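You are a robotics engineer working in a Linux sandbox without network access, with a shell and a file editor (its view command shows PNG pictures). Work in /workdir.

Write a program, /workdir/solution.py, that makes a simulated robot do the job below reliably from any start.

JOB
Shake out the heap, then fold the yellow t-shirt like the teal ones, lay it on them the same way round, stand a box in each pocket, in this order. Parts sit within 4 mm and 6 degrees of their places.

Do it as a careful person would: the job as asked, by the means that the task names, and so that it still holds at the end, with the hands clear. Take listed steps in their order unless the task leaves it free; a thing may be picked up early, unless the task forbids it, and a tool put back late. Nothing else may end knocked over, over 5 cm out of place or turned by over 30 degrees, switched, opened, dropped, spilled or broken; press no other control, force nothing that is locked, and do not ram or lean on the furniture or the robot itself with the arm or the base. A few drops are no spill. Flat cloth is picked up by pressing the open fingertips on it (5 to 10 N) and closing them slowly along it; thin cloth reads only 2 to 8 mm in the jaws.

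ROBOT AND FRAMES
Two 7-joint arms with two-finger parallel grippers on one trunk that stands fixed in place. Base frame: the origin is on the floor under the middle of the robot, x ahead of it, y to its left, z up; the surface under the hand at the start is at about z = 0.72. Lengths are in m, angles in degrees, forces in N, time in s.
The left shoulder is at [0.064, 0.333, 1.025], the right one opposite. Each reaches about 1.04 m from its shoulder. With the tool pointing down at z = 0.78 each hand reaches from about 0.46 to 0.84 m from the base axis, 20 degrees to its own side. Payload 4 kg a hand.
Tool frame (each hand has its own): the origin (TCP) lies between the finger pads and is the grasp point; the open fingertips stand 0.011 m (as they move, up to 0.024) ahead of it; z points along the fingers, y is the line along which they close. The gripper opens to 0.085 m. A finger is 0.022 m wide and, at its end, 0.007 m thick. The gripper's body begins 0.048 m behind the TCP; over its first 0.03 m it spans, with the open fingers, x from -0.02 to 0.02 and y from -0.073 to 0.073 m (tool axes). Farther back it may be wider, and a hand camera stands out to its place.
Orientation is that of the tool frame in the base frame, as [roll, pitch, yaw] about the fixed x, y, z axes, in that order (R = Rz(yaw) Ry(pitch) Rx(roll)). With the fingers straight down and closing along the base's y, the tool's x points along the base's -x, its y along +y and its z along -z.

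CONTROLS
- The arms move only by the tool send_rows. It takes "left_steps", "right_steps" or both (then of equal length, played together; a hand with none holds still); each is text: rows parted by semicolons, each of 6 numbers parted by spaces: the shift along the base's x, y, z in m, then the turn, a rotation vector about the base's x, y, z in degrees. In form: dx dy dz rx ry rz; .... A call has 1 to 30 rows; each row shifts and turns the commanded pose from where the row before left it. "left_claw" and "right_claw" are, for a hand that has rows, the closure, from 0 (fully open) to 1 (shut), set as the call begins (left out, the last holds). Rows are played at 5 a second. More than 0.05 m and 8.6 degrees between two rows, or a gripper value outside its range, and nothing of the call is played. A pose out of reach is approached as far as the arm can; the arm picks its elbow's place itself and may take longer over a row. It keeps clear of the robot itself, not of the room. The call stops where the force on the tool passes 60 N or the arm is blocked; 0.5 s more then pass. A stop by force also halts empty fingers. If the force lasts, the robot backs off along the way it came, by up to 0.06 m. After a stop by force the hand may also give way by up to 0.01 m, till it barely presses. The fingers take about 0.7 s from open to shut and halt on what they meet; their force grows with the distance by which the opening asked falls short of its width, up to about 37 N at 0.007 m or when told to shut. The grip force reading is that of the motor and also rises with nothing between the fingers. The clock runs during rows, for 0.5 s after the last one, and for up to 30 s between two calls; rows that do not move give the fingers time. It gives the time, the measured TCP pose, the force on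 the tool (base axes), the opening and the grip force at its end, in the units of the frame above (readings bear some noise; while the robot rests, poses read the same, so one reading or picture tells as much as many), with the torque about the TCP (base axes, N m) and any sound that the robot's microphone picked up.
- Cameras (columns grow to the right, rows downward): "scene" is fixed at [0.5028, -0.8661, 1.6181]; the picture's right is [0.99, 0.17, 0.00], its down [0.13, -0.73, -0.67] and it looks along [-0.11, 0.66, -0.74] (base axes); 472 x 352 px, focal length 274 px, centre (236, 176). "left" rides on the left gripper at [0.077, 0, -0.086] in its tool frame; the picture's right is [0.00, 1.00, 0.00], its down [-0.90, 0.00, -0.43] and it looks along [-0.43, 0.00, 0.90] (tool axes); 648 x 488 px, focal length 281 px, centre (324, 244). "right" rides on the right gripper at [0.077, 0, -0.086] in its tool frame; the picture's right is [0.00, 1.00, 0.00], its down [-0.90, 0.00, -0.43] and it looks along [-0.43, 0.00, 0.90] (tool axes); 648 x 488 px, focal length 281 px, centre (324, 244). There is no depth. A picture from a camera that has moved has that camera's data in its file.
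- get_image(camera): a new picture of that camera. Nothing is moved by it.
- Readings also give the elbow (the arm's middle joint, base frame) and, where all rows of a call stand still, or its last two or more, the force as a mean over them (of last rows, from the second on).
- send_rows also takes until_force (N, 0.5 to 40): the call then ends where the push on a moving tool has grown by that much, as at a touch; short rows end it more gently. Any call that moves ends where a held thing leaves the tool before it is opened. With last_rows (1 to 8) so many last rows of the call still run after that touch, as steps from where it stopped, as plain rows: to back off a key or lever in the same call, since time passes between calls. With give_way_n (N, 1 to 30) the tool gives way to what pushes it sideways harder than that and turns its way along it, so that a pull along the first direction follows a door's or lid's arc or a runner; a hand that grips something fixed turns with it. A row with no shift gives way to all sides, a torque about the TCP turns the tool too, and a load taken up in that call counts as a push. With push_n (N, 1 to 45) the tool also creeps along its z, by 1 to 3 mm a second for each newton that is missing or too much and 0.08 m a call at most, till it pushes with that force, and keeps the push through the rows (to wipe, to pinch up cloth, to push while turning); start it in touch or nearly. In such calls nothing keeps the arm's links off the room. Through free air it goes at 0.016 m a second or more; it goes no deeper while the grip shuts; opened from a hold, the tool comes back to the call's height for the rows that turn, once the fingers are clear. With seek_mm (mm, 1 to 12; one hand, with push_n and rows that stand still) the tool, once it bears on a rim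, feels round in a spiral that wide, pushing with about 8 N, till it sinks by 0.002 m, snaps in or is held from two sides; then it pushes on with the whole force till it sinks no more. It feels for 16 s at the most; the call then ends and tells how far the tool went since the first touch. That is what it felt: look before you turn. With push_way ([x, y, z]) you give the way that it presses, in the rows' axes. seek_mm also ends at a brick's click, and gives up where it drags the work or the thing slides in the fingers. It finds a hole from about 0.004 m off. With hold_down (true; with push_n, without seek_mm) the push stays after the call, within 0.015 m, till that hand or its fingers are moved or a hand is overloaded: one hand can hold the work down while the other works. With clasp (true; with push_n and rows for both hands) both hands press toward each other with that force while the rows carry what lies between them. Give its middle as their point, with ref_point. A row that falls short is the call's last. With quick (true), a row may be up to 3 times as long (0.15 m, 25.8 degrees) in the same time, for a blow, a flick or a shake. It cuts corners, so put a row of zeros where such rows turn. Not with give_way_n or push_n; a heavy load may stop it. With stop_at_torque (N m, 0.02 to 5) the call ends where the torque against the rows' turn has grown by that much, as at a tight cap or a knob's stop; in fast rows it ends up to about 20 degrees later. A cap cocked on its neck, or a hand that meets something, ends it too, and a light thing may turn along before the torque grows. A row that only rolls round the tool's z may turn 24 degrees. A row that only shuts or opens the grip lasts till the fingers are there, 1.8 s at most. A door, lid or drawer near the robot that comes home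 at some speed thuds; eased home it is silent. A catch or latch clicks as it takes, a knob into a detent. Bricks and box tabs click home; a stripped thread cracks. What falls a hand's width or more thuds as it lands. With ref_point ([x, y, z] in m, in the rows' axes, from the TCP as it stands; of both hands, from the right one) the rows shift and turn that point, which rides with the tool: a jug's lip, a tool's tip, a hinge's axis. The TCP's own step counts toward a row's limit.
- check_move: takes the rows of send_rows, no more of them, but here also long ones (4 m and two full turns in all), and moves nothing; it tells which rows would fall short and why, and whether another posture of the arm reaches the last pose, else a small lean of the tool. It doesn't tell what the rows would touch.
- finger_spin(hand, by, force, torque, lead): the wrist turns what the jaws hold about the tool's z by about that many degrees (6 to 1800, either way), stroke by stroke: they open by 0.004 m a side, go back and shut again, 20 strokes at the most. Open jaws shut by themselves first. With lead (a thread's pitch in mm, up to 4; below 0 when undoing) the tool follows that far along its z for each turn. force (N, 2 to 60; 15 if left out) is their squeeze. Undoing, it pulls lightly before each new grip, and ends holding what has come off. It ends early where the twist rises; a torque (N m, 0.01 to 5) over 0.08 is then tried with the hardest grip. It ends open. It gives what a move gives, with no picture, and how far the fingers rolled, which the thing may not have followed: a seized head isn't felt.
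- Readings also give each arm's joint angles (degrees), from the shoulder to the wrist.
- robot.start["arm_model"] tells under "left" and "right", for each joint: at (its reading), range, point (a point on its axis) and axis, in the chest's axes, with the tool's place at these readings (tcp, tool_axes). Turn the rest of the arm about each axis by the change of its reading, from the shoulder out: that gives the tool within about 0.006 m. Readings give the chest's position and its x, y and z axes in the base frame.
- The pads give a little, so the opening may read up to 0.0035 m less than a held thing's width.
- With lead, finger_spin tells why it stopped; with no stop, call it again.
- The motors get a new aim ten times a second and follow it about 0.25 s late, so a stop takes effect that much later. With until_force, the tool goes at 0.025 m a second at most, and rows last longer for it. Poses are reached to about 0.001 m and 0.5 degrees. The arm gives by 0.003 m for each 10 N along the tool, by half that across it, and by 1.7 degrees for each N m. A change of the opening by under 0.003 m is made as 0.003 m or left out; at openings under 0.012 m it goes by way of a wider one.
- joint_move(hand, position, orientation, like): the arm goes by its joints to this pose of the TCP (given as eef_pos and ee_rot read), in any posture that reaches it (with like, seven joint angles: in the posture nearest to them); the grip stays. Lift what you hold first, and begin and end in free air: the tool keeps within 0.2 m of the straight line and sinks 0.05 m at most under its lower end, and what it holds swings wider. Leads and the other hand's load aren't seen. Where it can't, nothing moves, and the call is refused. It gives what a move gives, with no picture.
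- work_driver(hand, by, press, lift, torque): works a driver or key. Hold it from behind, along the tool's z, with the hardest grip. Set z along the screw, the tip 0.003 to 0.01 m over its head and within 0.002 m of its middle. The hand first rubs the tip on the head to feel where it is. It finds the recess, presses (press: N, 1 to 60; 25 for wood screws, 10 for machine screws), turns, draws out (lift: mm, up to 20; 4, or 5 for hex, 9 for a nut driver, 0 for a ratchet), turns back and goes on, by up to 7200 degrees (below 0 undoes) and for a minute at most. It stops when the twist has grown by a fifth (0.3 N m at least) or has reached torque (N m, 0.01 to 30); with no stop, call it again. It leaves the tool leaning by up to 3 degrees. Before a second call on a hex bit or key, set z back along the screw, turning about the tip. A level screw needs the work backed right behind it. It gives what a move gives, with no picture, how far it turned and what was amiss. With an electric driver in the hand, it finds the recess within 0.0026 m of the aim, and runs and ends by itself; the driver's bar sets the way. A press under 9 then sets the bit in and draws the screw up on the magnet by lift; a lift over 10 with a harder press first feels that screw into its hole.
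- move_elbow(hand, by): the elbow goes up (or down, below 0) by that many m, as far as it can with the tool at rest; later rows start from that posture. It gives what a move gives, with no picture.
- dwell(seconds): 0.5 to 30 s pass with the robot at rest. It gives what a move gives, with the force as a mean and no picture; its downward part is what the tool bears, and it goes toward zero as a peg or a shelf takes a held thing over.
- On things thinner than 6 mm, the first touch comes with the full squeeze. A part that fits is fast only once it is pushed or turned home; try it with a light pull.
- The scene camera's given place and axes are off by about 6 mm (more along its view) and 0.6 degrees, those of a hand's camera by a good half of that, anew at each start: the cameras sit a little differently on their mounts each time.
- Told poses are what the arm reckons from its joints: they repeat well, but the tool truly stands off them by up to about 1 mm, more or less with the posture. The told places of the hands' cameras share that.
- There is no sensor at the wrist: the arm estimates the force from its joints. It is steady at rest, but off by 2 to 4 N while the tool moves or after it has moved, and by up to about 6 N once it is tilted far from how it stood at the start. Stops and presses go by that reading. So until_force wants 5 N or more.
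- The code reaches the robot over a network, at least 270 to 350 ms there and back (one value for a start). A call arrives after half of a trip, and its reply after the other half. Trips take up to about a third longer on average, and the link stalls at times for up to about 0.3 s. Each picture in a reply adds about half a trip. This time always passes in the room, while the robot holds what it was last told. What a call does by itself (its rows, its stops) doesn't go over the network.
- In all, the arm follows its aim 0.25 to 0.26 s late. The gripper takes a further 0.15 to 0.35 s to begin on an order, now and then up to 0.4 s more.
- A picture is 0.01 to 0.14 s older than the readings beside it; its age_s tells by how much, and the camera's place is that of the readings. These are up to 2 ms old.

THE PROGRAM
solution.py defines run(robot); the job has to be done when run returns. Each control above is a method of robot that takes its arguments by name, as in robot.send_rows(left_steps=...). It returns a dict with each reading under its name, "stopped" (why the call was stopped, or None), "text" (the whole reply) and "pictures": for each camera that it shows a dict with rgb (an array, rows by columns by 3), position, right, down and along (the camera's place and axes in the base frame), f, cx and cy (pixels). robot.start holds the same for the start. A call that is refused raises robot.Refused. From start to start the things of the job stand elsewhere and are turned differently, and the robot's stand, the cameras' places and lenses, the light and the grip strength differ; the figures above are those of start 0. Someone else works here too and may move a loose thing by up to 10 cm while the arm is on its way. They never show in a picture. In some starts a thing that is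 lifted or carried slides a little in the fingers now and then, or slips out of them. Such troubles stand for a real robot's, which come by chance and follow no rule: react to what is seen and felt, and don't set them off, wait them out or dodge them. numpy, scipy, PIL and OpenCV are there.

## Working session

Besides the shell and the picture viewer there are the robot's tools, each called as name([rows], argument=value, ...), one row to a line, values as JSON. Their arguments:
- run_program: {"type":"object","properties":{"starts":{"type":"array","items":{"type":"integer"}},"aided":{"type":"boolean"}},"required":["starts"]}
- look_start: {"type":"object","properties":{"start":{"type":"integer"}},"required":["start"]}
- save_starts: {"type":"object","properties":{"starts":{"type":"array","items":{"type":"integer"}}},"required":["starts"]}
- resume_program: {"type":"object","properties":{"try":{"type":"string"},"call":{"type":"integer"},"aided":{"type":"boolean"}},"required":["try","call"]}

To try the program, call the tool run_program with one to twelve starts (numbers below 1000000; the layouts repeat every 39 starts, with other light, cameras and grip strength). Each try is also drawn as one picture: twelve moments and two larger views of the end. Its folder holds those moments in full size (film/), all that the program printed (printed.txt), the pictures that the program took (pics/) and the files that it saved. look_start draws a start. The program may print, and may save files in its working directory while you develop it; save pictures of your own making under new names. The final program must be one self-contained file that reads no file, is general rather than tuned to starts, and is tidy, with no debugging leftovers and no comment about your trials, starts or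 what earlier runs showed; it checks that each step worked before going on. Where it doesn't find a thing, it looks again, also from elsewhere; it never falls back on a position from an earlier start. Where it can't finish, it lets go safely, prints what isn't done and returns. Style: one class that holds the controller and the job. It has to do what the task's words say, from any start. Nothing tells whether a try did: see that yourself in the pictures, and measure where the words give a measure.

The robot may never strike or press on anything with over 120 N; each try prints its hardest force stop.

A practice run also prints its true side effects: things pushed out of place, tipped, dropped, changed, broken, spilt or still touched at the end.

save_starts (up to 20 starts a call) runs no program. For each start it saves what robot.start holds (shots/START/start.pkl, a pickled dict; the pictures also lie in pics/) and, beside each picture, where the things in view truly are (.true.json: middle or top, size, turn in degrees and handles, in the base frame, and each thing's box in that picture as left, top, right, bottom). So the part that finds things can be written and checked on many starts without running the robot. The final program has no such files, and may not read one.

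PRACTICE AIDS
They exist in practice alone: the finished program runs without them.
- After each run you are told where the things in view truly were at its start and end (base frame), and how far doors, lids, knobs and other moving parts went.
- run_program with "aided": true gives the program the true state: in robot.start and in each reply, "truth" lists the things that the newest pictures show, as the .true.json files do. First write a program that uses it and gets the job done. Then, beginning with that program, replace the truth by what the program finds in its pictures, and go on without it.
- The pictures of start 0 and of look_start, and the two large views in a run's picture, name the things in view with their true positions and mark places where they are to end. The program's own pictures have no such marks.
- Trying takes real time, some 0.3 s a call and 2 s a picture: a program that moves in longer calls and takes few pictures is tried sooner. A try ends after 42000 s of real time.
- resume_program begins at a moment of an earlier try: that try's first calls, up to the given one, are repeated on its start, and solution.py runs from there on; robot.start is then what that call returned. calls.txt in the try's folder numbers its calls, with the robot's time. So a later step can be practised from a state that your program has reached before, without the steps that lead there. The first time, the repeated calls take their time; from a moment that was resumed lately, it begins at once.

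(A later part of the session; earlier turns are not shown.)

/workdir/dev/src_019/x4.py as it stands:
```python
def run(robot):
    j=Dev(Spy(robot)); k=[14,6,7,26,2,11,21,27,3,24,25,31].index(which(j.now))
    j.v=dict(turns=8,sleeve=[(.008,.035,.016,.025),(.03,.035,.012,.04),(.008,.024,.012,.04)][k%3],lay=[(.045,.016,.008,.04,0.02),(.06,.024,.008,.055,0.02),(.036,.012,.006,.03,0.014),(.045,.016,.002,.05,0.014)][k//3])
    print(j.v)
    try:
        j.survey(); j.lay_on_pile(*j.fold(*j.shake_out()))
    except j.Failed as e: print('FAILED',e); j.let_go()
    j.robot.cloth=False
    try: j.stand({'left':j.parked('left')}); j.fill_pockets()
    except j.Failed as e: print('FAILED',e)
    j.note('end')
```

```bash
cd /workdir/dev/src; cat b_cloth.py
```

```text
    # ------------------------------------------------------------------ looking about

    def find_pile(self, near, distance):
        """Finds the teal pile's middle, and the way that its collars point, away from the print."""
        for shift in (0 * X, 0.12 * X, -0.1 * X, 0.22 * Y, -0.22 * Y):
            self.stand({"right": self.view_pose("right", near + shift, distance, 6)})
            pile = self.patch(self.picture("right"), self.is_teal, self.at(near, PILE_TOP - 0.008), half=0.7, least=0.02)
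            if pile and pile.whole:
                badge = pile.points[pile.colour[:, 0] > pile.colour[:, 1]]
                pile = self.rectangle(pile, pile.centre - badge.mean(0) if len(badge) > 30 else X)
                self.pile, self.collar = self.at(pile.origin, PILE_TOP), pile.up
                self.note(f"pile {self.pile.round(3)} {self.azimuth(pile.up):.1f} {pile.length:.3f} {pile.width:.3f}")
                return
        raise self.Failed("the teal pile is not to be seen")

    def survey(self):
        """Finds the pile, and from it the clear table on its left where the shirt is worked."""
        ahead = np.array([0.54, SHOULDER["right"][1], TABLE])
        self.swing_to("left", self.view_pose("left", ahead * [1, -1, 1], 0.6))
        self.swing_to("right", self.view_pose("right", ahead, 0.6, 6))
        self.find_pile(ahead, 0.6)
        front = self.pile[0] - 0.255
        self.near = float(np.clip(0.31, front + 0.005, front + 0.04))
        self.area = np.array([self.near + 0.22, np.clip(0.2, self.pile[1] + 0.41, self.pile[1] + 0.45), TABLE])

    def parked(self, hand):
        if hand == "right":
            return self.view_pose(hand, self.pile, 0.42, 6)
        place = np.array([0.42, self.area[1] + 0.42, 1.05])
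        return self.plan(hand, [(place, -Z)], self.azimuth(place - SHOULDER[hand]) + 90)[0]

    def see_shirt(self):
        """The shirt from above. Looks where it should be, then round about, and centres it."""
        spots = [self.area + shift for shift in (0 * X, 0.15 * X + 0.25 * Y, -0.1 * X + 0.25 * Y, -0.45 * Y)]
        for _ in range(7):
            spot = spots.pop(0)
            hand = "left" if spot[1] > self.pile[1] + 0.2 else "right"
            self.stand({hand: self.view_pose(hand, spot, 0.58), OTHER[hand]: self.parked(OTHER[hand])})
            shirt = self.patch(self.picture(hand), self.is_yellow, spot + 0.003 * Z, half=0.7)
            if shirt and shirt.whole and np.linalg.norm(shirt.centre - spot) < 0.16:
                return shirt
            if shirt:
                spots.insert(0, self.at(shirt.centre, TABLE))
            if not spots:
                break
        raise self.Failed("the yellow shirt is not to be seen")

    # ------------------------------------------------------------------ handling cloth

    def pinch(self, plans, inward, opening=0.035, level=TABLE):
        """Presses the open fingertips on the cloth at each plan's first pose and shuts them.
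        Over the tray, where the cloth may lie at any height, the hand feels its way down."""
        hands = list(plans)
        for attempt in range(3):
            poses, openings = {}, dict.fromkeys(hands, opening)
            for h in hands:
                poses[h] = plans[h][0] + np.r_[0.006 * attempt * inward[h], 0, 0, 0]
                poses[h][2] = level + 0.0015 - 0.0008 * attempt + self.finger_drop(self.frame(poses[h][3:]), opening)
            if attempt:
                self.jaws(openings)
            if min(abs(pose[1] - self.pile[1]) for pose in poses.values()) < 0.14:
                self.go({h: [self.raised(poses[h], 0.11)] for h in hands}, openings)
                self.move({h: [poses[h]] for h in hands}, step=0.005, until_force=7)
            else:
                heights = (0.02 if attempt else 0.08, 0.01, 0.003, 0)
                self.go({h: [self.raised(poses[h], height) for height in heights] for h in hands}, openings)
            self.note("press")
            self.jaws(dict.fromkeys(hands, 0))
            self.move({h: [self.shifted(h, 0.012 * Z)] for h in hands}, rest=1)
            self.note("pinched")
            hands = [h for h in hands if not self.holds(h)]
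            if not hands:
                return
        raise self.Failed("the fingers did not catch the cloth")

    def holds(self, hand):
        return 0.0011 < self.gap(hand) < 0.028

    def carry(self, ways, **options):
        self.go(ways, **options)
        if not all(self.holds(h) for h in ways):
            raise self.Failed("the cloth slipped from the fingers")

    def release(self, strokes, opening=0.03, rise=0.004):
        """Opens, strokes each edge down the given way, and rises."""
        self.jaws(dict.fromkeys(strokes, opening))
        self.go({h: [self.eased(h, stroke + rise * Z), self.eased(h, stroke + 0.06 * Z),
                     self.eased(h, stroke + 0.13 * Z - 0.04 * X * (self.pose(h)[0] > self.pile[0]))]
                 for h, stroke in strokes.items()}, step=0.03)

    def shake(self, hands):
        """Flicks what hangs from the hands up and down, and lets it come to rest."""
        rows = np.outer([1, 0, -1, 0] * 2 + [0] * 3, FLICK)
        if self.send(dict.fromkeys(hands, rows), quick=True) or not all(self.holds(h) for h in hands):
            raise self.Failed("the cloth slipped from the fingers")

    def stretch(self):
        """Draws the hands apart till the cloth between them is taut."""
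        self.move({h: [self.shifted(h, 0.03 * SIDE[h] * Y)] for h in HANDS}, step=0.005, until_force=5)
        self.note("stretch")
        self.carry({h: [self.shifted(h, -0.003 * SIDE[h] * Y)] for h in HANDS})

    def hang_and_drag(self, tip):
        """Lifts the shirt by one tip, shakes it, and draws it out leftward along the table."""
        middle = self.area
        grasp = self.at(tip.place + 0.022 * tip.inward, TABLE)
        hand = "left" if grasp[1] > self.area[1] - 0.12 else "right"
        line = [(-0.23, 1.23), (-0.20, 1.15), (0.15, 0.80), (0.225, TABLE + 0.015)]
        points = [(grasp, -Z), (self.at(0.75 * grasp + 0.25 * middle, 1.05), -Z), (self.at(middle - 0.04 * X, 1.33), -Z)]
        points += [(self.at(middle + y * Y, z), -Z) for y, z in line]
        plan = self.plan(hand, points, self.azimuth(tip.inward) + 90, slack=45)
        if hand == "right":
            self.stand({"left": self.parked("left")})
        self.pinch({hand: plan}, {hand: tip.inward})
        self.carry({hand: [plan[1], plan[2] - FLICK]})
        self.shake([hand])
        self.carry({hand: plan[3:]}, step=0.04)
        self.release({hand: 0.01 * Y})

    def hang(self, grasps, height):
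        """Lifts the shirt by two (place, inward) grasps at the table's near side, stretches it and shakes it."""
        grasps = dict(zip(HANDS, sorted(grasps, key=lambda grasp: -grasp[0][1])))
        left, right = (grasps[h][0] for h in HANDS)
        span = np.linalg.norm(left - right) - 0.01
        turn = np.clip(90 - self.azimuth(left - right), -60, 60)
        line = [((left + right)[0] / 4 + self.near / 2, 0.65 * height), (self.near - 0.02 + FLICK[0], height + FLICK[2])]
        plans = {}
        for h in HANDS:
            points = [(np.array([x, self.area[1] + SIDE[h] * span / 2, TABLE + z]), -Z, turn) for x, z in line]
            plans[h] = self.plan(h, [(self.at(grasps[h][0], TABLE), -Z)] + points, -turn, slack=30, camera=SIDE[h] * Y)
        self.pinch(plans, {h: grasps[h][1] for h in HANDS})
        self.carry({h: [plans[h][1], plans[h][2] - FLICK] for h in HANDS})
        self.stretch()
        self.shake(HANDS)
        self.note("hanging")

    def lay(self, line, step=0.04):
        """Takes both hands along a line of (x from the near side, height over the table)."""
        self.carry({h: [self.fit(h, np.array([self.near + x, self.fingertips(h)[1], TABLE + z]), -Z, self.pose(h)[3])[0]
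                        for x, z in line] for h in HANDS}, step=step)

    # ------------------------------------------------------------------ shaking out

    def best_tip(self, shirt, frame, face_up):
        """The tip to lift the shirt by: the wearer's left sleeve if that can be told, else a sharp
        corner that sticks out, rather a far one."""
        tips = self.tips(shirt)
        if frame:
            return max(tips, key=lambda t: t.place @ (0.4 * frame.up + (-frame.across if face_up else frame.across)))
        return max(tips, key=lambda t: np.linalg.norm(t.place - shirt.centre) + 0.12 * t.place[0]
                   - 0.0004 * max(t.angle, 80))

    def tips(self, shirt):
        sharp = self.corners(shirt)
        return sharp if len(sharp) > 1 else self.corners(shirt, bluntest=179)

    def lay_by_ends(self, shirt, way):
        """Hangs the shirt by its outermost tip one way and by the tip opposite that, which should be the
        sleeves, and lays it down away from the robot. The hands back up as they land, so that the collar,
        which hangs over, comes to lie outward."""
        tips = self.tips(shirt)
        first = max(tips, key=lambda t: t.place @ way)
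        second = max(tips, key=lambda t: np.linalg.norm(t.place - first.place) - 0.27 * way[1] * t.place[0])
        self.hang([(t.place + 0.02 * t.inward, t.inward) for t in (first, second)], 0.40)
        self.lay([(-0.06, 0.33), (0.17, 0.11), (0.24, 0.09)])
        self.lay([(0.24, 0.085), (0.235, 0.06), (0.205, 0.012), (0.25, 0.012)], step=0.025)
        self.release(dict.fromkeys(HANDS, 0 * X))

    def lay_by_hem(self, hem):
        """Hangs the shirt by the hem's corners, so that any tuck falls out, and lays it down toward the robot."""
        inward = [self.unit(self.unit(hem.origin - end) + hem.up) for end in hem.ends]
        self.hang([(end + 0.026 * way, way) for end, way in zip(hem.ends, inward)], 0.47)
        self.lay([(0.37, 0.47), (0.4, 0.42), (0.1, 0.06), (0.035, 0.012)])
        self.release(dict.fromkeys(HANDS, -0.025 * X))

    def draw_by_shoulders(self, shirt, neck):
        """Draws the shoulders away from the hem, low over the table, till no pleat is left."""
        body = shirt.points[shirt.points[:, 0] < shirt.points[:, 0].min() + 0.15]
        x = max(body[:, 0].min(), self.near - 0.01) + BODY_LENGTH - 0.031
        plans, inward = {}, {}
        for h, i in zip(HANDS, (len(neck.line) - 33, 32)):
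            inward[h] = np.cross(Z, self.unit(neck.line[i + 8] - neck.line[i - 8]))
            grasp = self.at(neck.line[i] + 0.016 * inward[h], TABLE)
            goal = np.array([x, body[:, 1].mean() + 0.113 * SIDE[h], TABLE])
            points = [(grasp, -Z), (0.7 * grasp + 0.3 * goal + 0.035 * Z, -Z), (0.1 * grasp + 0.9 * goal + 0.025 * Z, -Z),
                      (goal + 0.012 * Z, self.slant(-X, 15))]
            plans[h] = self.plan(h, points, 0, slack=30, camera=SIDE[h] * Y)
        self.pinch(plans, inward)
        self.carry({h: plans[h][1:] for h in HANDS}, step=0.025)
        self.note("drawn")
        self.release(dict.fromkeys(HANDS, 0.025 * X))

    def spread_sleeves(self, shirt, hem):
        """Draws both sleeves out to the sides, low over the table."""
        us, vs = self.local(shirt.outline, hem)
        plans, outward = {}, {h: SIDE[h] * hem.across for h in HANDS}
        for h in HANDS:
            k = np.argmax(SIDE[h] * us + 0.35 * vs - 9 * (vs < 0.2))
            grasp = self.at(shirt.outline[k] - 0.016 * outward[h] - 0.006 * hem.up, TABLE)
            goal = self.at(hem.origin + 0.22 * outward[h] + 0.325 * hem.up, TABLE + 0.014)
            points = [(grasp, -Z), (goal, self.slant(outward[h], 20))]
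            plans[h] = self.plan(h, points, self.azimuth(hem.across), slack=30, camera=X)
        self.pinch(plans, {h: -outward[h] for h in HANDS})
        self.move({h: plans[h][1:] for h in HANDS}, step=0.005, until_force=7)
        self.note("spread")
        self.release({h: 0.015 * outward[h] for h in HANDS})

    def flat_frame(self, shirt, hem, neck):
        """The shirt's frame if its body lies open and square from the hem to the collar, else None."""
        up = self.unit(neck.origin - hem.origin) if neck else hem.up
        frame = SimpleNamespace(origin=hem.origin, up=up, across=np.cross(Z, up))
        lack = max(BODY_LENGTH + np.interp(abs(u), *NECK_LINE.T) - self.end(shirt, frame, 1, u, 0.005)
                   for u in np.linspace(-0.12, 0.12, 9))
        self.note(f"flat lack={lack:.3f} bent={up @ hem.across:.3f}")
        square = max(hem.missing) < 0.02 and hem.skew < 0.1 and abs(up @ hem.across) < 0.07
        return frame if square and lack < 0.018 and self.body_cover(shirt, hem) > 0.94 else None

    def shake_out(self):
        """Works the shirt till it lies flat on its face, collar away. Returns it, and its frame."""
        done = []
        for _ in range(self.v.get("turns", 24)):
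            shirt = self.see_shirt()
            hem = self.find_hem(shirt)
            neck = self.find_neck(shirt) if shirt.area > 0.055 else None
            is_open = hem and self.body_cover(shirt, hem) > 0.88
            face_up = (is_open and self.print_share(shirt, hem, 0.15, 0.35) > 0.02
                       or neck and self.print_share(shirt, neck, -0.24, -0.08) > 0.02)
            promising = done and (hem or neck) and (hem or neck).up[0] > 0.8 and not face_up
            self.note(f"state {done} area={shirt.area:.3f} up={face_up} " + (f"neck={neck.rough:.4f} " if neck else "") + (f"miss={np.round(hem.missing, 3)} w={hem.width:.3f} skew={hem.skew:.2f} cover={self.body_cover(shirt, hem):.3f} reach={self.local(shirt.outline, hem)[0].min():.3f} {self.local(shirt.outline, hem)[0].max():.3f}" if hem else ""))
            try:
                if done == ["drag"]:
                    done.append("ends")
                    self.lay_by_ends(shirt, Y)
                elif promising and is_open and self.span(shirt, hem) < 0.21 and done.count("sleeves") < 3:
                    done.append("sleeves")
                    self.spread_sleeves(shirt, hem)
                elif promising and is_open and (frame := self.flat_frame(shirt, hem, neck)):
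                    return shirt, frame
                elif promising and neck and done[-2:] != ["shoulders"] * 2 and done.count("shoulders") < 4:
                    done.append("shoulders")
                    self.draw_by_shoulders(shirt, neck)
                elif promising and hem and done.count("hem") < 2:
                    done.append("hem")
                    self.lay_by_hem(hem)
                elif done == ["drag", "ends"] and not hem and shirt.area > 0.06:
                    done.append("ends")
                    self.lay_by_ends(shirt, -X)
                else:
                    done = ["drag"]
                    self.hang_and_drag(self.best_tip(shirt, hem or neck, face_up))
            except self.Failed as trouble:
                print(trouble)
                self.let_go()
                done.append("failed")
        raise self.Failed("the shirt would not lie flat")

    def span(self, shirt, frame):
        """How far the shorter sleeve reaches from the shirt's middle."""
        us = self.local(shirt.outline, frame)[0]
        return min(us.max(), -us.min())

    def let_go(self):
        """Lowers whatever cloth is still held onto the clear table, opens and rises."""
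        holding = [h for h in HANDS if self.holds(h)]
        empty = [h for h in HANDS if h not in holding]
        if empty:
            self.move({h: [self.eased(h, 0.05 * Z), self.parked(h)] for h in empty})
        if holding:
            middle = np.mean([self.fingertips(h) for h in holding], axis=0)
            if middle[2] > TABLE + 0.08:
                shift = self.at(self.area - middle, 0)
                self.move({h: [self.eased(h, shift), self.eased(h, shift + (TABLE + 0.08 - middle[2]) * Z)]
                           for h in holding})
            self.jaws(dict.fromkeys(holding, 0.04))
            self.move({h: [self.eased(h, 0.12 * Z)] for h in holding})

    # ------------------------------------------------------------------ folding

    def arc(self, grasp, landing, height, lean, side_lean=0 * X):
        """Fingertip points that turn a flap over from grasp to landing."""
        back = self.unit(self.at(grasp - landing, 0))
        points = []
        for share in np.linspace(0, 1, 9):
            place = grasp + (landing - grasp) * (1 - np.cos(np.pi * share)) / 2 + height * np.sin(np.pi * share) * Z
            points.append((place, self.unit(self.slant(back, lean * share) + side_lean)))
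        return points

    def edge(self, shirt, frame, side, v, band=0.012):
        """How far the outline reaches to one side at the height v."""
        us, vs = self.local(shirt.outline, frame)
        there = abs(vs - v) < band
        if not there.any():
            raise self.Failed("the shirt is not where it was")
        return (side * us[there]).max()

    def end(self, shirt, frame, sign, u, band=0.012):
        """The height v to which the outline reaches toward the collar (sign 1) or the other way (-1), at u."""
        return sign * self.edge(shirt, SimpleNamespace(origin=frame.origin, up=frame.across, across=frame.up), sign, u, band)

    def middle(self, shirt, frame, v):
        return (self.edge(shirt, frame, 1, v) - self.edge(shirt, frame, -1, v)) / 2

    def profile(self, shirt, frame):
        us, vs = self.local(shirt.outline, frame)
        ticks = np.arange(vs.min() + 0.02, vs.max() - 0.01, 0.045)
        self.note(f"v {vs.min():.3f} {vs.max():.3f} u+ {[int(1000 * self.edge(shirt, frame, 1, v)) for v in ticks]} u- {[int(1000 * self.edge(shirt, frame, -1, v)) for v in ticks]}")

    def fold_side(self, shirt, frame, side):
        """Turns one side over by its hem corner and its sleeve. Returns the shirt as it then lies, and its
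        frame taken anew from the crease."""
        outward = side * frame.across
        us, vs = self.local(shirt.outline, frame)
        sleeve = min(vs[np.argmax(side * us + 0.35 * vs - 9 * (vs < 0.22))] - 0.008, 0.35)
        arcs = []
        for v, lands in ((sleeve, 0.018 - 0.002 * side), (0.028, 0.012)):
            u = self.edge(shirt, frame, side, v, 0.004) - 0.014
            base = self.at(frame.origin + v * frame.up, TABLE)
            arcs.append(self.arc(base + u * outward, base + (2 * FOLD_LINE - u + 0.012) * outward + lands * Z,
                                 0.75 * (u - FOLD_LINE), 45))
        plans = {h: self.plan(h, points, self.azimuth(outward), slack=45, camera=X, flip=True)
                 for h, points in zip(HANDS[::side], arcs)}
        self.pinch(plans, dict.fromkeys(HANDS, -outward))
        self.carry({h: plan[1:] for h, plan in plans.items()})
        self.release(dict.fromkeys(HANDS, -0.025 * outward))
        shirt = self.see_shirt()
        self.profile(shirt, frame)
        crease = self.fit_line(np.array([frame.origin + v * frame.up + self.edge(shirt, frame, side, v) * outward
                                         for v in np.arange(0.03, 0.38, 0.03)]))
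        if crease.rough > 0.012 or abs((crease.middle - frame.origin) @ outward - FOLD_LINE) > 0.035:
            raise self.Failed("the side did not fold straight")
        across = np.cross(Z, crease.way)
        frame = SimpleNamespace(origin=crease.middle - side * FOLD_LINE * across, up=crease.way, across=across)
        frame.origin += self.end(shirt, frame, -1, 0, 0.03) * frame.up
        return shirt, frame

    def fold_half(self, shirt, frame):
        """Turns the collar end over till it lies just beyond the hem. Returns how far the hem, which is
        then hidden, lies from the crease, and the folded shirt's frame."""
        opening, inset, beyond, low, stroke, rise, height = self.v["half"]
        plans = {}
        for h in HANDS:
            u, hem_u = (self.middle(shirt, frame, v) + 0.074 * SIDE[h] for v in (0.34, 0.04))
            grasp = frame.origin + u * frame.across + (self.end(shirt, frame, 1, u, 0.003) - inset) * frame.up
            landing = frame.origin + hem_u * frame.across + (inset + opening / 2 - beyond) * frame.up
            points = self.arc(self.at(grasp, TABLE), self.at(landing, TABLE + low), height, 20, -0.1 * SIDE[h] * Y)
            plans[h] = self.plan(h, points, self.azimuth(frame.up), slack=45, camera=SIDE[h] * Y, flip=True)
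        self.pinch(plans, dict.fromkeys(HANDS, -frame.up), opening, level=TABLE + 0.001)
        self.carry({h: plan[1:] for h, plan in plans.items()})
        self.note("half")
        self.release(dict.fromkeys(HANDS, -stroke * frame.up), rise=rise)
        shirt = self.see_shirt()
        self.profile(shirt, frame)
        return self.end(shirt, frame, 1, 0, 0.06), self.packet(shirt, -frame.up)

    def rectangle(self, patch, up):
        """The smallest rectangle round a patch, as a frame at its middle that points about the way of up."""
        middle, sizes, angle = cv2.minAreaRect(patch.outline[:, :2].astype(np.float32))
        quarters = round((self.azimuth(up) - angle) / 90)
        up = self.way(angle + 90 * quarters)
        return SimpleNamespace(origin=self.at(middle, patch.centre[2]), up=up, across=np.cross(Z, up),
                               length=sizes[quarters % 2], width=sizes[1 - quarters % 2], filled=patch.area / np.prod(sizes))

    def packet(self, shirt, up):
        """The frame of the folded shirt, which has to be square and of the pile's size, with its print on top."""
        packet = self.rectangle(shirt, up)
        self.note(f"packet {packet.origin.round(3)} {self.azimuth(packet.up):.0f} L={packet.length:.3f} W={packet.width:.3f} filled={packet.filled:.2f} print={self.print_share(shirt, packet, -0.1, 0):.3f}")
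        if (abs(packet.length - FOLDED[0]) > 0.021 or abs(packet.width - FOLDED[1]) > 0.021 or packet.filled < 0.86
                or self.print_share(shirt, packet, -0.1, 0) < 0.02):
            raise self.Failed("the shirt is not folded neatly")
        return packet

    # ------------------------------------------------------------------ laying the shirt on the pile

    def turn_round(self, packet):
        """Presses the open fingertips on the folded shirt and turns it on the table till it lies as the
        teal ones do, where both hands reach it well."""
        turn = self.wrap(self.azimuth(self.collar) - self.azimuth(packet.up))
        start = self.at(packet.origin, TABLE)
        end = np.array([self.near + 0.13, np.clip(0, self.pile[1] + 0.33, self.area[1]), TABLE])
        hand = "left" if start[1] > 0 else "right"
        options = []
        for way in (turn, turn - 360 * np.sign(turn)):
            for yaw in range(0, 360, 15):
                poses = [np.r_[start + (end - start) * share, yaw + way * share, 0, 0] for share in np.linspace(0, 1, 7)]
                poses = np.array([self.unwound(hand, pose) for pose in poses])
                roll = self.posture(hand, poses[:, :3], self.frame(poses[:, 3:]))[2]
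                options.append((abs(way) + abs(roll).max() + 999 * (abs(np.diff(poses[:, 3])).max() > 90), poses))
        poses = min(options, key=lambda option: option[0])[1]
        poses[:, 2] += self.finger_drop(self.frame(poses[0, 3:]), MAX_OPENING) + 0.005
        self.stand({OTHER[hand]: self.parked(OTHER[hand]), hand: self.raised(poses[0], 0.1)})
        self.go({hand: [self.raised(poses[0], 0.025), poses[0]]}, step=0.02)
        self.note(f"spin {self.now[hand + '_wrist_force']}")
        self.go({hand: poses[1:]})
        self.go({hand: [self.eased(hand, 0.12 * Z)]})

    def lay_on_pile(self, hem):
        """Lifts the folded shirt by both shoulders, all layers together, and lays it out over the pile
        from its crease. The fingers end pointing outward, so that the collar is not tucked under."""
        shirt = self.see_shirt()
        packet = self.packet(shirt, self.collar)
        self.find_pile(self.pile, 0.42)
        opening, inset, low, stroke, rise, lean, extra = self.v["lay"]
        turn = self.wrap(self.azimuth(self.collar) - self.azimuth(packet.up))
        if abs(turn) > 30:
            raise self.Failed("the shirt did not turn round")
        crease = self.end(shirt, packet, -1, 0, 0.06)
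        middle = self.middle(shirt, packet, 0.04)
        plans = {}
        for h in HANDS:
            u, splay = 0.07 * SIDE[h], -0.1 * SIDE[h] * Y
            v = min(self.end(shirt, packet, 1, middle + u, 0.006), crease + hem) - inset - opening / 2
            hang = v - opening / 2 - crease
            grasp = self.at(packet.origin + (middle + u) * packet.across + v * packet.up, TABLE)
            foot = self.pile - packet.length / 2 * self.collar + u * np.cross(Z, self.collar)
            points = [(grasp, splay - Z), (grasp - 0.3 * hang * packet.up + 0.6 * hang * Z, splay - Z),
                      (self.at(grasp - 0.6 * hang * packet.up, PILE_TOP + hang + 0.06), splay - Z)]
            for x, z, share in ((0, hang + 0.06, 0), (0, hang + 0.012, 0), (0.5 * hang, 0.66 * hang, 0.4),
                                (0.87 * hang, 0.33 * hang, 1), (hang + extra, low, 1)):
                points.append((foot + x * self.collar + z * Z, splay + self.slant(self.collar, lean * share), turn))
            plans[h] = self.plan(h, points, self.azimuth(packet.up), slack=30, camera=SIDE[h] * Y)
        self.pinch(plans, dict.fromkeys(HANDS, -packet.up), opening=opening, level=TABLE + 0.002)
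        self.carry({h: plans[h][1:4] for h in HANDS}, step=0.035, rest=4)
        self.carry({h: plans[h][4:] for h in HANDS}, step=0.025)
        self.note("laid")
        self.release(dict.fromkeys(HANDS, stroke * self.collar), rise=rise)

    def lies_on_pile(self, tolerance):
        """Whether the shirt lies folded on the pile, edge over edge."""
        self.stand({"left": self.parked("left"), "right": self.parked("right")})
        shirt = self.patch(self.picture("right"), self.is_yellow, self.pile + 0.018 * Z, half=0.4)
        if shirt is None:
            return False
        us, vs = self.local(shirt.outline, SimpleNamespace(origin=self.pile, up=self.collar, across=np.cross(Z, self.collar)))
        off = np.array([vs.max(), -vs.min(), us.max(), -us.min()]) - np.repeat(FOLDED, 2) / 2
        packet = self.rectangle(shirt, self.collar)
        self.note(f"on pile {(off * 1e3).round()} turn {self.azimuth(packet.up):.0f} L={packet.length:.3f} W={packet.width:.3f} filled={packet.filled:.2f}")
        self.show()
        return (abs(off).max() < tolerance and abs([packet.length, packet.width] - FOLDED).max() < tolerance + 0.003
                and packet.filled > 0.85 and packet.up @ self.collar > np.cos(np.radians(300 * tolerance)))

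    def fold_and_lay(self):
        """Shakes the shirt out, folds it and lays it on the pile. Begins again if that comes out untidy."""
        for _ in range(self.v.get("rounds", 5)):
            shirt, frame = self.shake_out()
            try:
                self.profile(shirt, frame)
                for side in (1, -1):
                    shirt, frame = self.fold_side(shirt, frame, side)
                hem, packet = self.fold_half(shirt, frame)
                self.turn_round(packet)
                self.lay_on_pile(hem)
                if self.lies_on_pile(0.018):
                    return
                print("the shirt does not lie neatly on the pile")
            except self.Failed as trouble:
                print(trouble)
                self.let_go()
        raise self.Failed("the shirt could not be folded and laid neatly")

    def show(self):
        self.go({"left": [self.fit("left", self.pile + [0, 0.24, 0.06], self.slant(-Y, 63), 90)[0]]})
        self.picture("left")
        self.go({"left": [self.parked("left")]})
```

```bash
cd /workdir/dev/src; cat d_boxes.py z_dev.py x4.py x3.py
```

```text
    # ------------------------------------------------------------------ looking at pockets and boxes

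    def look(self, target, offset, yaw=180):
        """A picture of the target by the right hand's camera, from about that offset and at about that yaw.
        No two looks are from quite the same place, so that glare never hides a thing for long."""
        offset = offset + np.r_[self.chance.uniform(-0.02, 0.02, 2), 0]
        grids = np.meshgrid(np.arange(30, 331, 15.0), np.arange(-45, 46, 5.0), np.arange(-60, 46, 5.0), [0, 0.04, 0.08, 0.14])
        *angles, drawn = (g.ravel() for g in grids)
        angles = np.transpose(angles)
        axes = self.frame(angles)
        camera = target + offset + drawn[:, None] * self.unit(self.at(SHOULDER["right"] + 0.45 * X - target, 0) + 1e-6)
        ray = ((target - camera)[:, None] @ axes)[:, 0]
        down, across = np.degrees(np.arctan2(ray[:, :2], ray[:, 2:])).T
        tcp = camera - axes @ CAMERA
        cost = (10 * self.strain("right", tcp, axes) + abs(down + 8) + 0.4 * abs(across) + 300 * drawn
                + 0.15 * abs(angles[:, 0] - yaw) + 0.2 * np.hypot(angles[:, 1], angles[:, 2]))
        self.stand({"right": np.c_[tcp, angles][np.argmin(cost)]})
        return self.picture("right")

    def calibrate(self):
        """Finds the block, and from differently turned pictures of it, how the camera sits on the hand."""
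        yaw = self.azimuth(self.collar) - 90
        near = self.at(self.pile - 0.19 * self.collar, POCKET_RIM)
        for height in (0.32, 0.38, 0.44):
            pictures = [self.look(near, height * Z)]
            block = self.find_block(pictures[0], near, yaw)
            if block is None:
                continue
            near = block[:3] + self.upright(block[3]) @ BLOCK_MIDDLE
            pictures += [self.look(near, np.array([x, y, 0.21]), turn)
                         for x, y, turn in ((0.02, 0.12, 255), (0.08, 0, 180), (0.02, -0.1, 105))]
            change, share = self.fit_edges(
                pictures, "brightness", lambda c, p: self.rim_edges(self.remounted(p, c[4:]), block + c[:4]),
                np.array([0.005, 0.005, 0.001, 1] + [0.004] * 3 + [0.005] * 3), (14, 10, 6, 4, 2, 2))
            self.note(f"calib {(block + change[:4]).round(4)} {change[4:].round(4)} {share:.2f}")
            if share > 0.6:
                self.block = self.first_block = block + change[:4]
                self.mount["right"] = change[4:]
                return
        raise self.Failed("the pockets are not to be seen")

    def see_pockets(self):
        """Checks the block's place. Returns the pictures, and which pockets hold a box as they should."""
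        for _ in range(3):
            pictures = [self.look(self.pockets(self.block).mean(0), np.array([0.02, y, 0.27])) for y in (0.07, -0.07)]
            block, share = self.refit_block(pictures, self.block, 0.002, (5, 3, 2))
            self.note(f"pockets {(block - self.block).round(4)} {share:.2f}")
            if share > 0.5:
                self.block, self.collar = block, self.way(block[3] + 90)
                self.pile = self.at(block[:3] + 0.22 * self.collar, PILE_TOP)
                return pictures, np.array([self.sits(pictures, k) for k in range(len(POCKETS))])
            block = self.find_block(self.look(self.block[:3], 0.4 * Z), self.block, self.block[3])
            if block is not None:
                self.block = self.refit_block(pictures, block, 0.005, (8, 5, 3))[0]
        raise self.Failed("the pockets are not to be seen")

    def seat(self, block, pocket, turn=0):
        """The pose of a box that stands in a pocket."""
        return SimpleNamespace(centre=self.pockets(block)[pocket] + BOX[2] / 2 * Z, axes=self.upright(block[3] + turn),
                               pocket=pocket, turn=turn, cost=3 * pocket)

    def sits(self, pictures, pocket):
        """Whether a box stands upright on the pocket's floor."""
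        seat = self.seat(self.block, pocket)
        if not self.orange(pictures, seat.centre + np.outer([0, 0.01, 0.02], Z)).any():
            return False
        box = self.refit_box(pictures, seat, [0.002] * 3 + [0.5] * 3)
        off, turn = self.mismatch(box, seat)
        self.note(f"sits {pocket} [{off * 1e3:.1f}] {turn:.1f} {box.share:.2f}")
        return box.share > 0.75 and off < 0.007 and turn < 8

    @staticmethod
    def mismatch(box, other):
        """How far the tops of two boxes are apart, and by how much one is turned against the other."""
        apart = box.centre - other.centre + (box.axes - other.axes)[:, 2] * BOX[2] / 2
        return np.linalg.norm(apart), np.degrees(Rotation.from_matrix(other.axes.T @ box.axes).magnitude())

    def ground(self, seated):
        """Points 2 mm apart on the table, the tray, the pile and the boxes that are in their pockets."""
        points = self.pile - [0.35, 0.55, 0] + 0.002 * np.stack([*np.mgrid[:360, :520], np.zeros((360, 520))], -1)
        axes, heights = self.upright(self.block[3]), np.full(points.shape[:2], TABLE)
        things = [(self.at(self.block, 0) + 0.163 * axes[:, 1], (0.25, 0.39), POCKET_RIM), (self.pile, (0.21, 0.25), PILE_TOP + 0.04)]
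        things += [(floor, BOX[:2], SEATED_TOP) for floor in self.pockets(self.block)[seated]]
        for middle, size, top in things:
            heights[(abs((points - middle) @ axes[:, :2]) < np.array(size) / 2).all(-1)] = top
        points[..., 2] = heights
        return points

    def loose(self, pictures, ground):
        """Where on the ground loose boxes are, and a point under each."""
        raised = ndimage.maximum_filter(ground[..., 2] == SEATED_TOP, 11)
        covered = self.orange(pictures, ground + 0.02 * Z) & ~raised
        depth, feet = ndimage.gaussian_filter(0.002 * ndimage.distance_transform_edt(covered), 2), []
        while depth.max() > 0.008:
            feet.append(ground.reshape(-1, 3)[depth.argmax()])
            depth[np.linalg.norm((ground - feet[-1])[..., :2], axis=-1) < 0.036] = 0
        return covered, feet

    def survey_boxes(self, pictures, ground):
        """Looks for loose boxes to the tray's right, and failing that on it and to its left."""
        for y in (-0.24, 0, 0.26):
            pictures = pictures + [self.look(self.at(self.pile + [x, y, 0], TABLE), np.array([0, side, 0.46]))
                                   for x, side in ((-0.14, -0.07), (0.06, -0.07), (0.06, 0.1), (-0.14, 0.1))]
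            covered, feet = self.loose(pictures, ground)
            if feet:
                return covered, sorted(feet, key=lambda foot: (-foot[2], foot[0]))
        raise self.Failed("no box is to be seen for the empty pockets")

    def see_box(self, foot, ground):
        """The box near a point, or None, and the ground that its neighbours cover."""
        pictures = [self.look(foot + 0.03 * Z, np.array([x, y, 0.24])) for x, y in ((-0.06, 0.08), (0.04, 0.02), (-0.03, -0.09))]
        covered, feet = self.loose(pictures, ground)
        feet = [f for f in feet if np.linalg.norm((f - foot)[:2]) < 0.035]
        return (self.find_box(pictures, feet[0]) if feet else None), covered

    # ------------------------------------------------------------------ handling boxes

    def tool_for(self, box, grasp):
        """The TCP and the tool's axes that go with a box's pose, for a grasp in the box's frame."""
        return box.centre + (box.axes @ grasp.tcp[..., None])[..., 0], box.axes @ grasp.axes

    def grasps(self):
        """All grasps near an end of a box, across its width or its depth."""
        angles = np.array([(yaw, 0, lean) for yaw in (0, 90, 180, 270) for lean in range(-174, 181, 6)], float)
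        axes = self.frame(angles)
        end = np.where(abs(angles[:, 2:]) > 90, -Z, Z)
        return SimpleNamespace(tcp=end * (BOX[2] / 2 - 0.017) - 0.012 * axes[..., 2], axes=axes,
                               width=abs(axes[..., 1]) @ BOX, lean=np.minimum(abs(angles[:, 2]), 180 - abs(angles[:, 2])))

    def hand_points(self, openings):
        """Points on the fingers, the camera and the wrist, in the tool's axes, for each opening."""
        finger = np.array([(x, s * y, z) for x in (-0.011, 0, 0.011) for s in (1, -1)
                           for y, z in ((0.002, 0.02), (0.007, 0.02), (0.008, 0), (0.012, -0.017), (0.026, -0.03))])
        body = [(x, y, -0.048) for x in (-0.02, 0.02) for y in np.linspace(-0.073, 0.073, 7)]
        body += [(0.04 - 0.05 * z) * self.way(a) + z * Z for a in range(0, 360, 45) for z in np.arange(-0.36, -0.07, 0.04)]
        body += [CAMERA + [x, y, z] for x in (-0.02, 0.02) for y in (-0.03, 0, 0.03) for z in (-0.02, 0.02)]
        return np.hstack([finger + np.sign(finger * Y) * openings[:, None, None] / 2, np.tile(body, (len(openings), 1, 1))])

    def hindrance(self, box, grasps, play, heights):
        """For each grasp of a box, a cost that is zero where the arm reaches it and the hand, its jaws
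        open by that much play, touches nothing."""
        tcp, axes = self.tool_for(box, grasps)
        points = tcp[:, None] + self.hand_points(grasps.width + play) @ axes.transpose(0, 2, 1)
        depth = np.maximum(heights(points) + 0.001 - points[..., 2], 0).max(1)
        aloft = np.c_[tcp[:, :2], np.full(len(tcp), CLEAR_HEIGHT)]
        return 1000 * depth + self.strain("right", tcp, axes) + self.strain("right", aloft, axes)

    def goals(self, seated, heights):
        """Where a box may be put: into a pocket, or else on clear table, standing or lying, to be taken anew."""
        goals = [self.seat(self.block, k, turn) for k, floor in enumerate(self.pockets(self.block)) for turn in (0, 180)
                 if not seated[k] and heights(floor) <= POCKET_RIM]
        around = np.array([r * self.way(a) for r in (0.02, 0.05, 0.07) for a in range(0, 360, 20)])
        spots = [self.at(self.pile + [x, y, 0], TABLE) for y in (-0.33, -0.39) for x in np.arange(-0.16, 0.11, 0.05)]
        spots = [spot for spot in spots if heights(spot + around).max() == TABLE]
        for spot in sorted(spots, key=lambda spot: abs(np.linalg.norm((spot - SHOULDER["right"])[:2]) - 0.47))[:3]:
            goals += [SimpleNamespace(centre=spot + abs(axes[2]) @ BOX / 2 * Z, axes=axes, pocket=None,
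                                      cost=100 + 100 * (axes[2, 2] < 0.5))
                      for axes in self.resting(range(0, 360, 30))]
        return goals

    @staticmethod
    def height_map(box, covered, ground):
        """A function that gives the height of whatever lies under some points, this box aside."""
        own = (abs((ground + 0.02 * Z - box.centre) @ box.axes) < BOX / 2 + 0.006).all(-1)
        others = ndimage.binary_opening(covered & ~own, iterations=3)
        tops = ndimage.maximum_filter(ground[..., 2] + 0.072 * others, 3)

        def heights(points):
            cells = np.clip(np.round((points - ground[0, 0])[..., :2] / 0.002).astype(int), 0, np.array(tops.shape) - 1)
            return tops[cells[..., 0], cells[..., 1]]

        return heights

    def plan_box(self, box, heights, seated):
        """The best (cost, grasp, goal) for a box."""
        grasps, options = self.grasps(), []
        taking = (30 * self.hindrance(box, grasps, 0.008, heights) + 0.4 * grasps.lean
                  + self.chance.uniform(0, 2, len(grasps.lean))
                  + np.minimum(5 * self.hindrance(box, grasps, 0.02, heights), 30))
        goals = self.goals(seated, heights)
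        putting = [30 * self.hindrance(goal, grasps, 0.008, heights) for goal in goals]
        for goal, there in zip(goals, putting):
            better = [costs for other, costs in zip(goals, putting) if other.cost < goal.cost - 50]
            costs = taking + there + goal.cost + ((there + np.min(better, axis=0)).min() if better else 0)
            for k in np.argsort(costs)[:3]:
                grasp = SimpleNamespace(tcp=grasps.tcp[k], axes=grasps.axes[k], width=grasps.width[k])
                ends = [self.unwound("right", self.aloft(self.as_pose(*self.tool_for(b, grasp)))) for b in (box, goal)]
                path = np.linspace(*ends, 7)
                cost = (costs[k] + 3 * self.strain("right", path[:, :3], self.frame(path[:, 3:])).max()
                        + 0.04 * sum(abs(end[3] - 180) for end in ends))
                options.append((cost, grasp, goal))
        return min(options, key=lambda option: option[0], default=(np.inf, None, None))

    @staticmethod
    def aloft(pose):
        return np.r_[pose[:2], CLEAR_HEIGHT, pose[3:]]

    def see_held(self, picture, grasp):
        """Corrects the grasp by how the box shows between the fingers, and returns the box."""
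        pose = self.pose("right")
        axes = self.frame(pose[3:]) @ grasp.axes.T
        closing = abs(grasp.axes[:, 1])
        spread = np.r_[0.005 - 0.004 * closing, 1 + 6 * closing]
        prior = SimpleNamespace(centre=pose[:3] - axes @ grasp.tcp, axes=axes)
        box = self.refit_box([picture], prior, spread, (36, 18, 8, 4, 3), rows=410)
        self.held(prior, box, grasp)
        if box.share < 0.4:
            raise self.Failed("the box is not held as it should be")
        grasp.tcp, grasp.axes = (pose[:3] - box.centre) @ box.axes, box.axes.T @ self.frame(pose[3:])
        return box

    def feel_down(self, pose, force=7):
        """Goes down to a pose, or till something is touched. Returns by how much it stays above it."""
        for _ in range(2):
            self.move({"right": [pose]}, step=0.005, until_force=force)
            if self.pose("right")[2] - pose[2] < 0.004 or self.now["right_wrist_force"][2] > force - 3:
                break
        return self.pose("right")[2] - pose[2]

    def take_box(self, box, grasp):
        """Looks at the box once more from just above it, grips it lightly and lifts it."""
        up = box.axes[:, np.argmax(abs(box.axes[2]))]
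        back = np.r_[0.05 * up * np.sign(up[2]), 0, 0, 0]
        pose = self.as_pose(*self.tool_for(box, grasp))
        self.stand({"right": self.aloft(pose + back)})
        self.go({"right": [pose + back]}, {"right": grasp.width + 0.016}, rest=1)
        seen = self.refit_box([self.picture("right")], box, [0.002] * 3 + [1] * 3, (14, 8, 4, 3), rows=410)
        self.note(f"hover {((seen.centre - box.centre) * 1e3).round(1)} {seen.share:.2f}")
        if seen.share < 0.45 or np.linalg.norm(seen.centre - box.centre) > 0.007:
            raise self.Failed("the box is no longer where it was")
        pose[:2] += (seen.centre - box.centre)[:2]
        self.go({"right": [pose + back / 1.6]})
        if self.feel_down(pose) > 0.005:
            raise self.Failed("something is in the fingers' way")
        self.jaws({"right": grasp.width - SQUEEZE})
        self.jaws({"right": grasp.width - SQUEEZE}, rows=2)
        self.gripping = True
        self.go({"right": [pose + back / 2]}, step=0.015, rest=1)
        self.see_held(self.picture("right"), grasp)

    def route(self, goal, grasp, heights):
        """Poses that carry the held box to above its goal: clear of all things but no higher,
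        and in a curve away from the table's edge."""
        ends = self.pose("right"), self.raised(self.as_pose(*self.tool_for(goal, grasp)), HOVER)
        poses = np.linspace(*(self.unwound("right", end) for end in ends), 13)
        poses[:, 0] += np.sin(np.linspace(0, np.pi, 13)) * max(self.pile[0] - 0.17 - poses[6, 0], 0)
        box = ((np.mgrid[:3, :3, :3].reshape(3, -1).T - 1) * BOX / 2 - grasp.tcp) @ grasp.axes
        held = np.vstack([box, self.hand_points(np.array([grasp.width]))[0]])
        points = poses[:, None, :3] + held @ self.frame(poses[:, 3:]).transpose(0, 2, 1)
        under = np.max([heights(points + 0.012 * self.way(a)) for a in range(0, 360, 60)], axis=0)
        poses[:, 2] = ndimage.maximum_filter1d(poses[:, 2] + (under + 0.016 - points[..., 2]).max(1), 3)
        return poses

    def corner_first(self, seat, grasp):
        """Poses that dip one corner of the tilted box into the pocket, slide it into the pocket's corner,
        and there set the box upright. The tray is light, so the corner is chosen to nudge it back, if at all."""
        options = []
        for corner in np.array([(1, 1, 0), (1, -1, 0), (-1, 1, 0), (-1, -1, 0)]):
            nook = seat.centre + seat.axes @ (corner * POCKET / 2) + (POCKET_DEPTH - BOX[2] / 2) * Z
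            poses = []
            for inset, height, tilted in ((5, 6, 1), (5, -5, 1), (5, -5.5, 1), (1.4, -6, 1), (1.4, -6, 1),
                                          (0.9, -6, 0.6), (0.5, -6, 0.3), (0.5, -6, 0), (1, -10, 0)):
                axes = seat.axes @ Rotation.from_rotvec(tilted * np.cross(Z, corner) * [11, 8, 0], degrees=True).as_matrix()
                centre = nook + (height * Z - inset * seat.axes @ corner) / 1000 - axes @ ((corner - Z) * BOX / 2)
                poses.append(self.as_pose(*self.tool_for(SimpleNamespace(centre=centre, axes=axes), grasp)))
            strain = self.strain("right", poses[1][:3], self.frame(poses[1][3:]))
            drift = (self.block - self.first_block)[:3] @ seat.axes @ corner
            options.append((strain + 1000 * drift - 0.5 * corner @ grasp.axes[:, 0], poses))
        return min(options, key=lambda option: option[0])[1]

    def put_box(self, goal, grasp):
        """Lines the held box up with its goal by sight, lowers it, sees that it is there, and lets go."""
        def over(height):
            return self.raised(self.as_pose(*self.tool_for(goal, grasp)), height)

        for _ in range(5):
            aim = over(HOVER)
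            self.go({"right": [self.at_least(self.pose("right"), aim[2]), aim]}, step=0.02, rest=1)
            picture = self.picture("right")
            self.see_held(picture, grasp)
            if goal.pocket is None:
                if self.feel_down(over(-0.002)) < 0.009:
                    return self.free_box(grasp)
                continue
            block, share = self.refit_block([picture], self.block, 0.001, (8, 4, 3))
            self.note(f"rim {((block - self.block) * 1e3).round(1)} {share:.2f}")
            if share < 0.3:
                raise self.Failed("the pockets are no longer where they were")
            goal = self.seat(block, goal.pocket, goal.turn)
            if np.linalg.norm(self.wrap(over(HOVER) - aim) / [1, 1, 1, 1000, 1000, 1000]) > 0.008:
                continue
            self.go({"right": self.corner_first(goal, grasp)}, step=0.004)
            above = self.feel_down(over(0), force=12)
            box = self.refit_box([self.picture("right")], goal, [0.004] * 3 + [1] * 3, (18, 8, 4, 3), rows=410)
            off, turn = self.mismatch(box, goal)
            self.held(goal, box, grasp)
            self.note(f"above {above:.4f} off {off:.4f} turn {turn:.0f} {box.share:.2f}")
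            if above < 0.008 and off < 0.009 and turn < 12 and box.share > 0.3:
                return self.free_box(grasp)
        raise self.Failed("the box would not go down into its place")

    @staticmethod
    def at_least(pose, z):
        return np.r_[pose[:2], max(pose[2], z), pose[3:]]

    def free_box(self, grasp):
        self.jaws({"right": grasp.width + 0.01})
        self.gripping = False
        self.go({"right": [self.aloft(self.pose("right"))]}, step=0.025)

    def move_box(self, grasp, goal, box, heights):
        """Takes a box to its goal. If that fails with the box in hand, puts it back where it was."""
        try:
            self.take_box(box, grasp)
            self.go({"right": self.route(goal, grasp, heights)}, step=0.035)
            self.put_box(goal, grasp)
        except self.Failed as trouble:
            print(trouble)
            self.move({"right": [self.aloft(self.pose("right"))]}, step=0.025)
            if self.gripping and self.now["right_grip_force"] > 2:
                pose = self.as_pose(*self.tool_for(box, grasp))
                self.move({"right": [self.aloft(pose), self.raised(pose, 0.04)]}, step=0.03)
                self.feel_down(pose)
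                self.free_box(grasp)
            self.gripping = False

    def is_seated(self, box):
        return any(off < 0.007 and turn < 8 for off, turn in (self.mismatch(box, self.seat(self.block, k, turn))
                                                               for k in range(len(POCKETS)) for turn in (0, 180)))

    def fill_pockets(self):
        """Stands one box after another in the pockets, looking anew each time."""
        self.calibrate()
        for _ in range(20):
            pictures, seated = self.see_pockets()
            if seated.all():
                return
            ground = self.ground(seated)
            covered, feet = self.survey_boxes(pictures, ground)
            options = [(np.inf,)]
            for foot in feet:
                box, near = self.see_box(foot, ground)
                if box and not self.is_seated(box):
                    heights = self.height_map(box, covered | near, ground)
                    options.append((*self.plan_box(box, heights, seated), box, heights))
                    self.report(box, *options[-1][:3])
                    if options[-1][0] < 100:
                        break
            cost, *plan = min(options, key=lambda option: option[0])
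            if cost < 600:
                self.move_box(*plan)
        raise self.Failed("not every pocket holds a box")

    # ------------------------------------------------------------------ the job

    def work(self):
        """Does the steps in their order, and makes sure that the shirt still lies as it should at the end."""
        left_to_do = "the shirt and the boxes"
        try:
            self.survey()
            for _ in range(2):
                self.fold_and_lay()
                left_to_do = "the boxes"
                self.fill_pockets()
                if self.lies_on_pile(0.028):
                    print("done")
                    return
                left_to_do = "the shirt"
            raise self.Failed("it did not stay on the pile")
        except (self.Failed, self.robot.Refused) as trouble:
            print(f"not done: {left_to_do} ({trouble})")
            if self.pile is not None:
                self.let_go()
                self.stand({h: self.parked(h) for h in HANDS})

import time
_LOG=open('log.txt','w')
def print(*a):
    _LOG.write(' '.join(str(x) for x in a)+'\n'); _LOG.flush()
KEYS={(-0.047, 0.536): 0, (0.01, 0.445): 1, (0.2, 0.506): 2, (0.042, 0.401): 3, (0.012, 0.524): 4, (0.072, 0.533): 5, (-0.071, 0.522): 6, (-0.01, 0.455): 7, (0.005, 0.472): 8, (0.039, 0.489): 9, (0.009, 0.47): 10, (0.063, 0.451): 11, (0.074, 0.523): 12, (0.065, 0.47): 13, (-0.041, 0.434): 14, (0.039, 0.44): 15, (-0.017, 0.471): 16, (0.019, 0.491): 17, (-0.008, 0.472): 18, (0.05, 0.449): 19, (0.041, 0.488): 20, (-0.079, 0.208): 21, (-0.003, 0.499): 22, (0.087, 0.497): 23, (0.002, 0.47): 24, (0.026, 0.421): 25, (-0.032, 0.334): 26, (0.015, 0.464): 27, (0.08, 0.499): 28, (0.066, 0.458): 29, (-0.003, 0.545): 30, (-0.051, 0.468): 31, (0.115, 0.452): 32, (0.021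, 0.519): 33, (0.071, 0.527): 34, (0.058, 0.494): 35, (0.021, 0.497): 36, (-0.029, 0.523): 37, (0.0, 0.448): 38}
class Spy:
    def __init__(s,r): s.r=r; s.start=r.start; s.Refused=r.Refused; s.n=0; s.cloth=True; s.truth=r.start.get('truth')
    def __getattr__(s,k):
        def f(**a):
            s.n+=1; o=getattr(s.r,k)(**a)
            if k=='get_image':
                s.truth=o.get('truth'); T=[t for t in s.truth or [] if t['name'].startswith('yellow')]
                T and s.cloth and print('  #%d pic'%s.n,a['camera'],'open',T[0]['lies_open'],'top',T[0]['top_z'],'mid',T[0]['centre'],'size',np.linalg.norm(np.diff(np.array(T[0]['corners'])[:3,:2],axis=0),axis=1).round(3),'neck',T[0]['neck'],*([T[0]['corners']] if T[0]['top_z']>.78 and T[0]['lies_open']>.22 else []))
            else:
                odd=[q[:60] for q in o if 'out of reach' in q or 'short' in q]
                if odd or o['stopped'] and 'as was asked' not in o['stopped']: print('  #%d !!'%s.n,odd,(o['stopped'] or '')[:90],*[np.round(o[h+'_joint angles']).astype(int).tolist() for h in HANDS])
            return o
        return f
class Dev(Job):
    def fill_pockets(s): s.robot.cloth=False; Job.fill_pockets(s); s.robot.cloth=True
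    def note(s,tag):
        o=s.now; print('#%d t=%.0f'%(s.robot.n,o['time']),tag,*['| %s %s F%s gap %.4f j%s'%(h[0],np.round(s.pose(h)*[1e3,1e3,1e3,1,1,1]).astype(int).tolist(),np.round(o[h+'_wrist_force']).astype(int).tolist(),o[h+'_finger_gap'],np.round(o[h+'_joint angles'][2::2]+o[h+'_joint angles'][5:6]).astype(int).tolist()) for h in HANDS if o[h+'_finger_gap']<0.075])
    def held(s,prior,box,grasp):
        import pickle
        T=[t for t in s.robot.truth or [] if t['name']=='wafer cube box']; q=min(T,key=lambda q:np.linalg.norm(q['centre']-box.centre)) if T else None
        s.dump=getattr(s,'dump',[])+[dict(n=s.robot.n,prior=prior,box=box,grasp=SimpleNamespace(**vars(grasp)),pose=s.pose('right'),true=q,mount=s.mount['right'],block=s.block)]; pickle.dump(s.dump,open('held.pkl','wb'))
        R=s.frame(s.pose('right')[3:])
        s.note(f"held {((box.centre-prior.centre)@R*1e3).round(1)} {Rotation.from_matrix(R.T@box.axes@prior.axes.T@R).as_rotvec(degrees=True).round(0)} {box.share:.2f} "+(f"err {((box.centre-q['centre'])@R*1e3).round(1)} tilt {np.degrees(np.arccos(box.axes[2,2])):.0f}/{q['tilt']}" if q else ''))
    def report(s,box,cost,grasp,goal):
        T=[t for t in s.robot.truth or [] if t['name']=='wafer cube box']; e=''
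        if T: q=min(T,key=lambda q:np.linalg.norm(q['centre']-box.centre)); e='err %s yaw %d truetilt %d'%(((box.centre-q['centre'])*1e3).round(1),s.wrap(s.azimuth(box.axes[:,0])-q['yaw'],180),q['tilt'])
        print('box',box.centre.round(3),'tilt %d share %.2f'%(np.degrees(np.arccos(box.axes[2,2])),box.share),e,'cost %.0f'%cost,*([] if goal is None else [goal.pocket,round(grasp.width,3),*[np.round(s.as_pose(*s.tool_for(b,grasp))*[1e3,1e3,1e3,1,1,1]).astype(int).tolist() for b in (box,goal)]]))
def which(o): return min(KEYS.items(),key=lambda kv:abs(kv[0][0]-o['left_eef_pos'][1])+abs(kv[0][1]-o['right_eef_pos'][0]))[1]
def resumed(robot,tx,ty,**v):
    j=Dev(Spy(robot)); j.v=v; j.collar=X; j.pile=np.array([tx+0.052,ty+0.003,PILE_TOP]); front=j.pile[0]-0.255
    j.near=float(np.clip(0.31,front+0.005,front+0.04)); j.area=np.array([j.near+.22,np.clip(0.2,j.pile[1]+0.41,j.pile[1]+0.45),TABLE]); return j
def run(robot):
    j=Dev(Spy(robot))
    j.v=dict(turns=11,rounds=2,half=(.035,.014,.018,.022,.03,.008,.125),lay=(.04,.005,.018,.02,.008,35,.013))
    j.work(); j.note('end')
def run(robot):
    j=Dev(Spy(robot))
    try: j.survey(); j.fill_pockets()
    except j.Failed as e: print('FAILED',e)
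    j.note('end')
```

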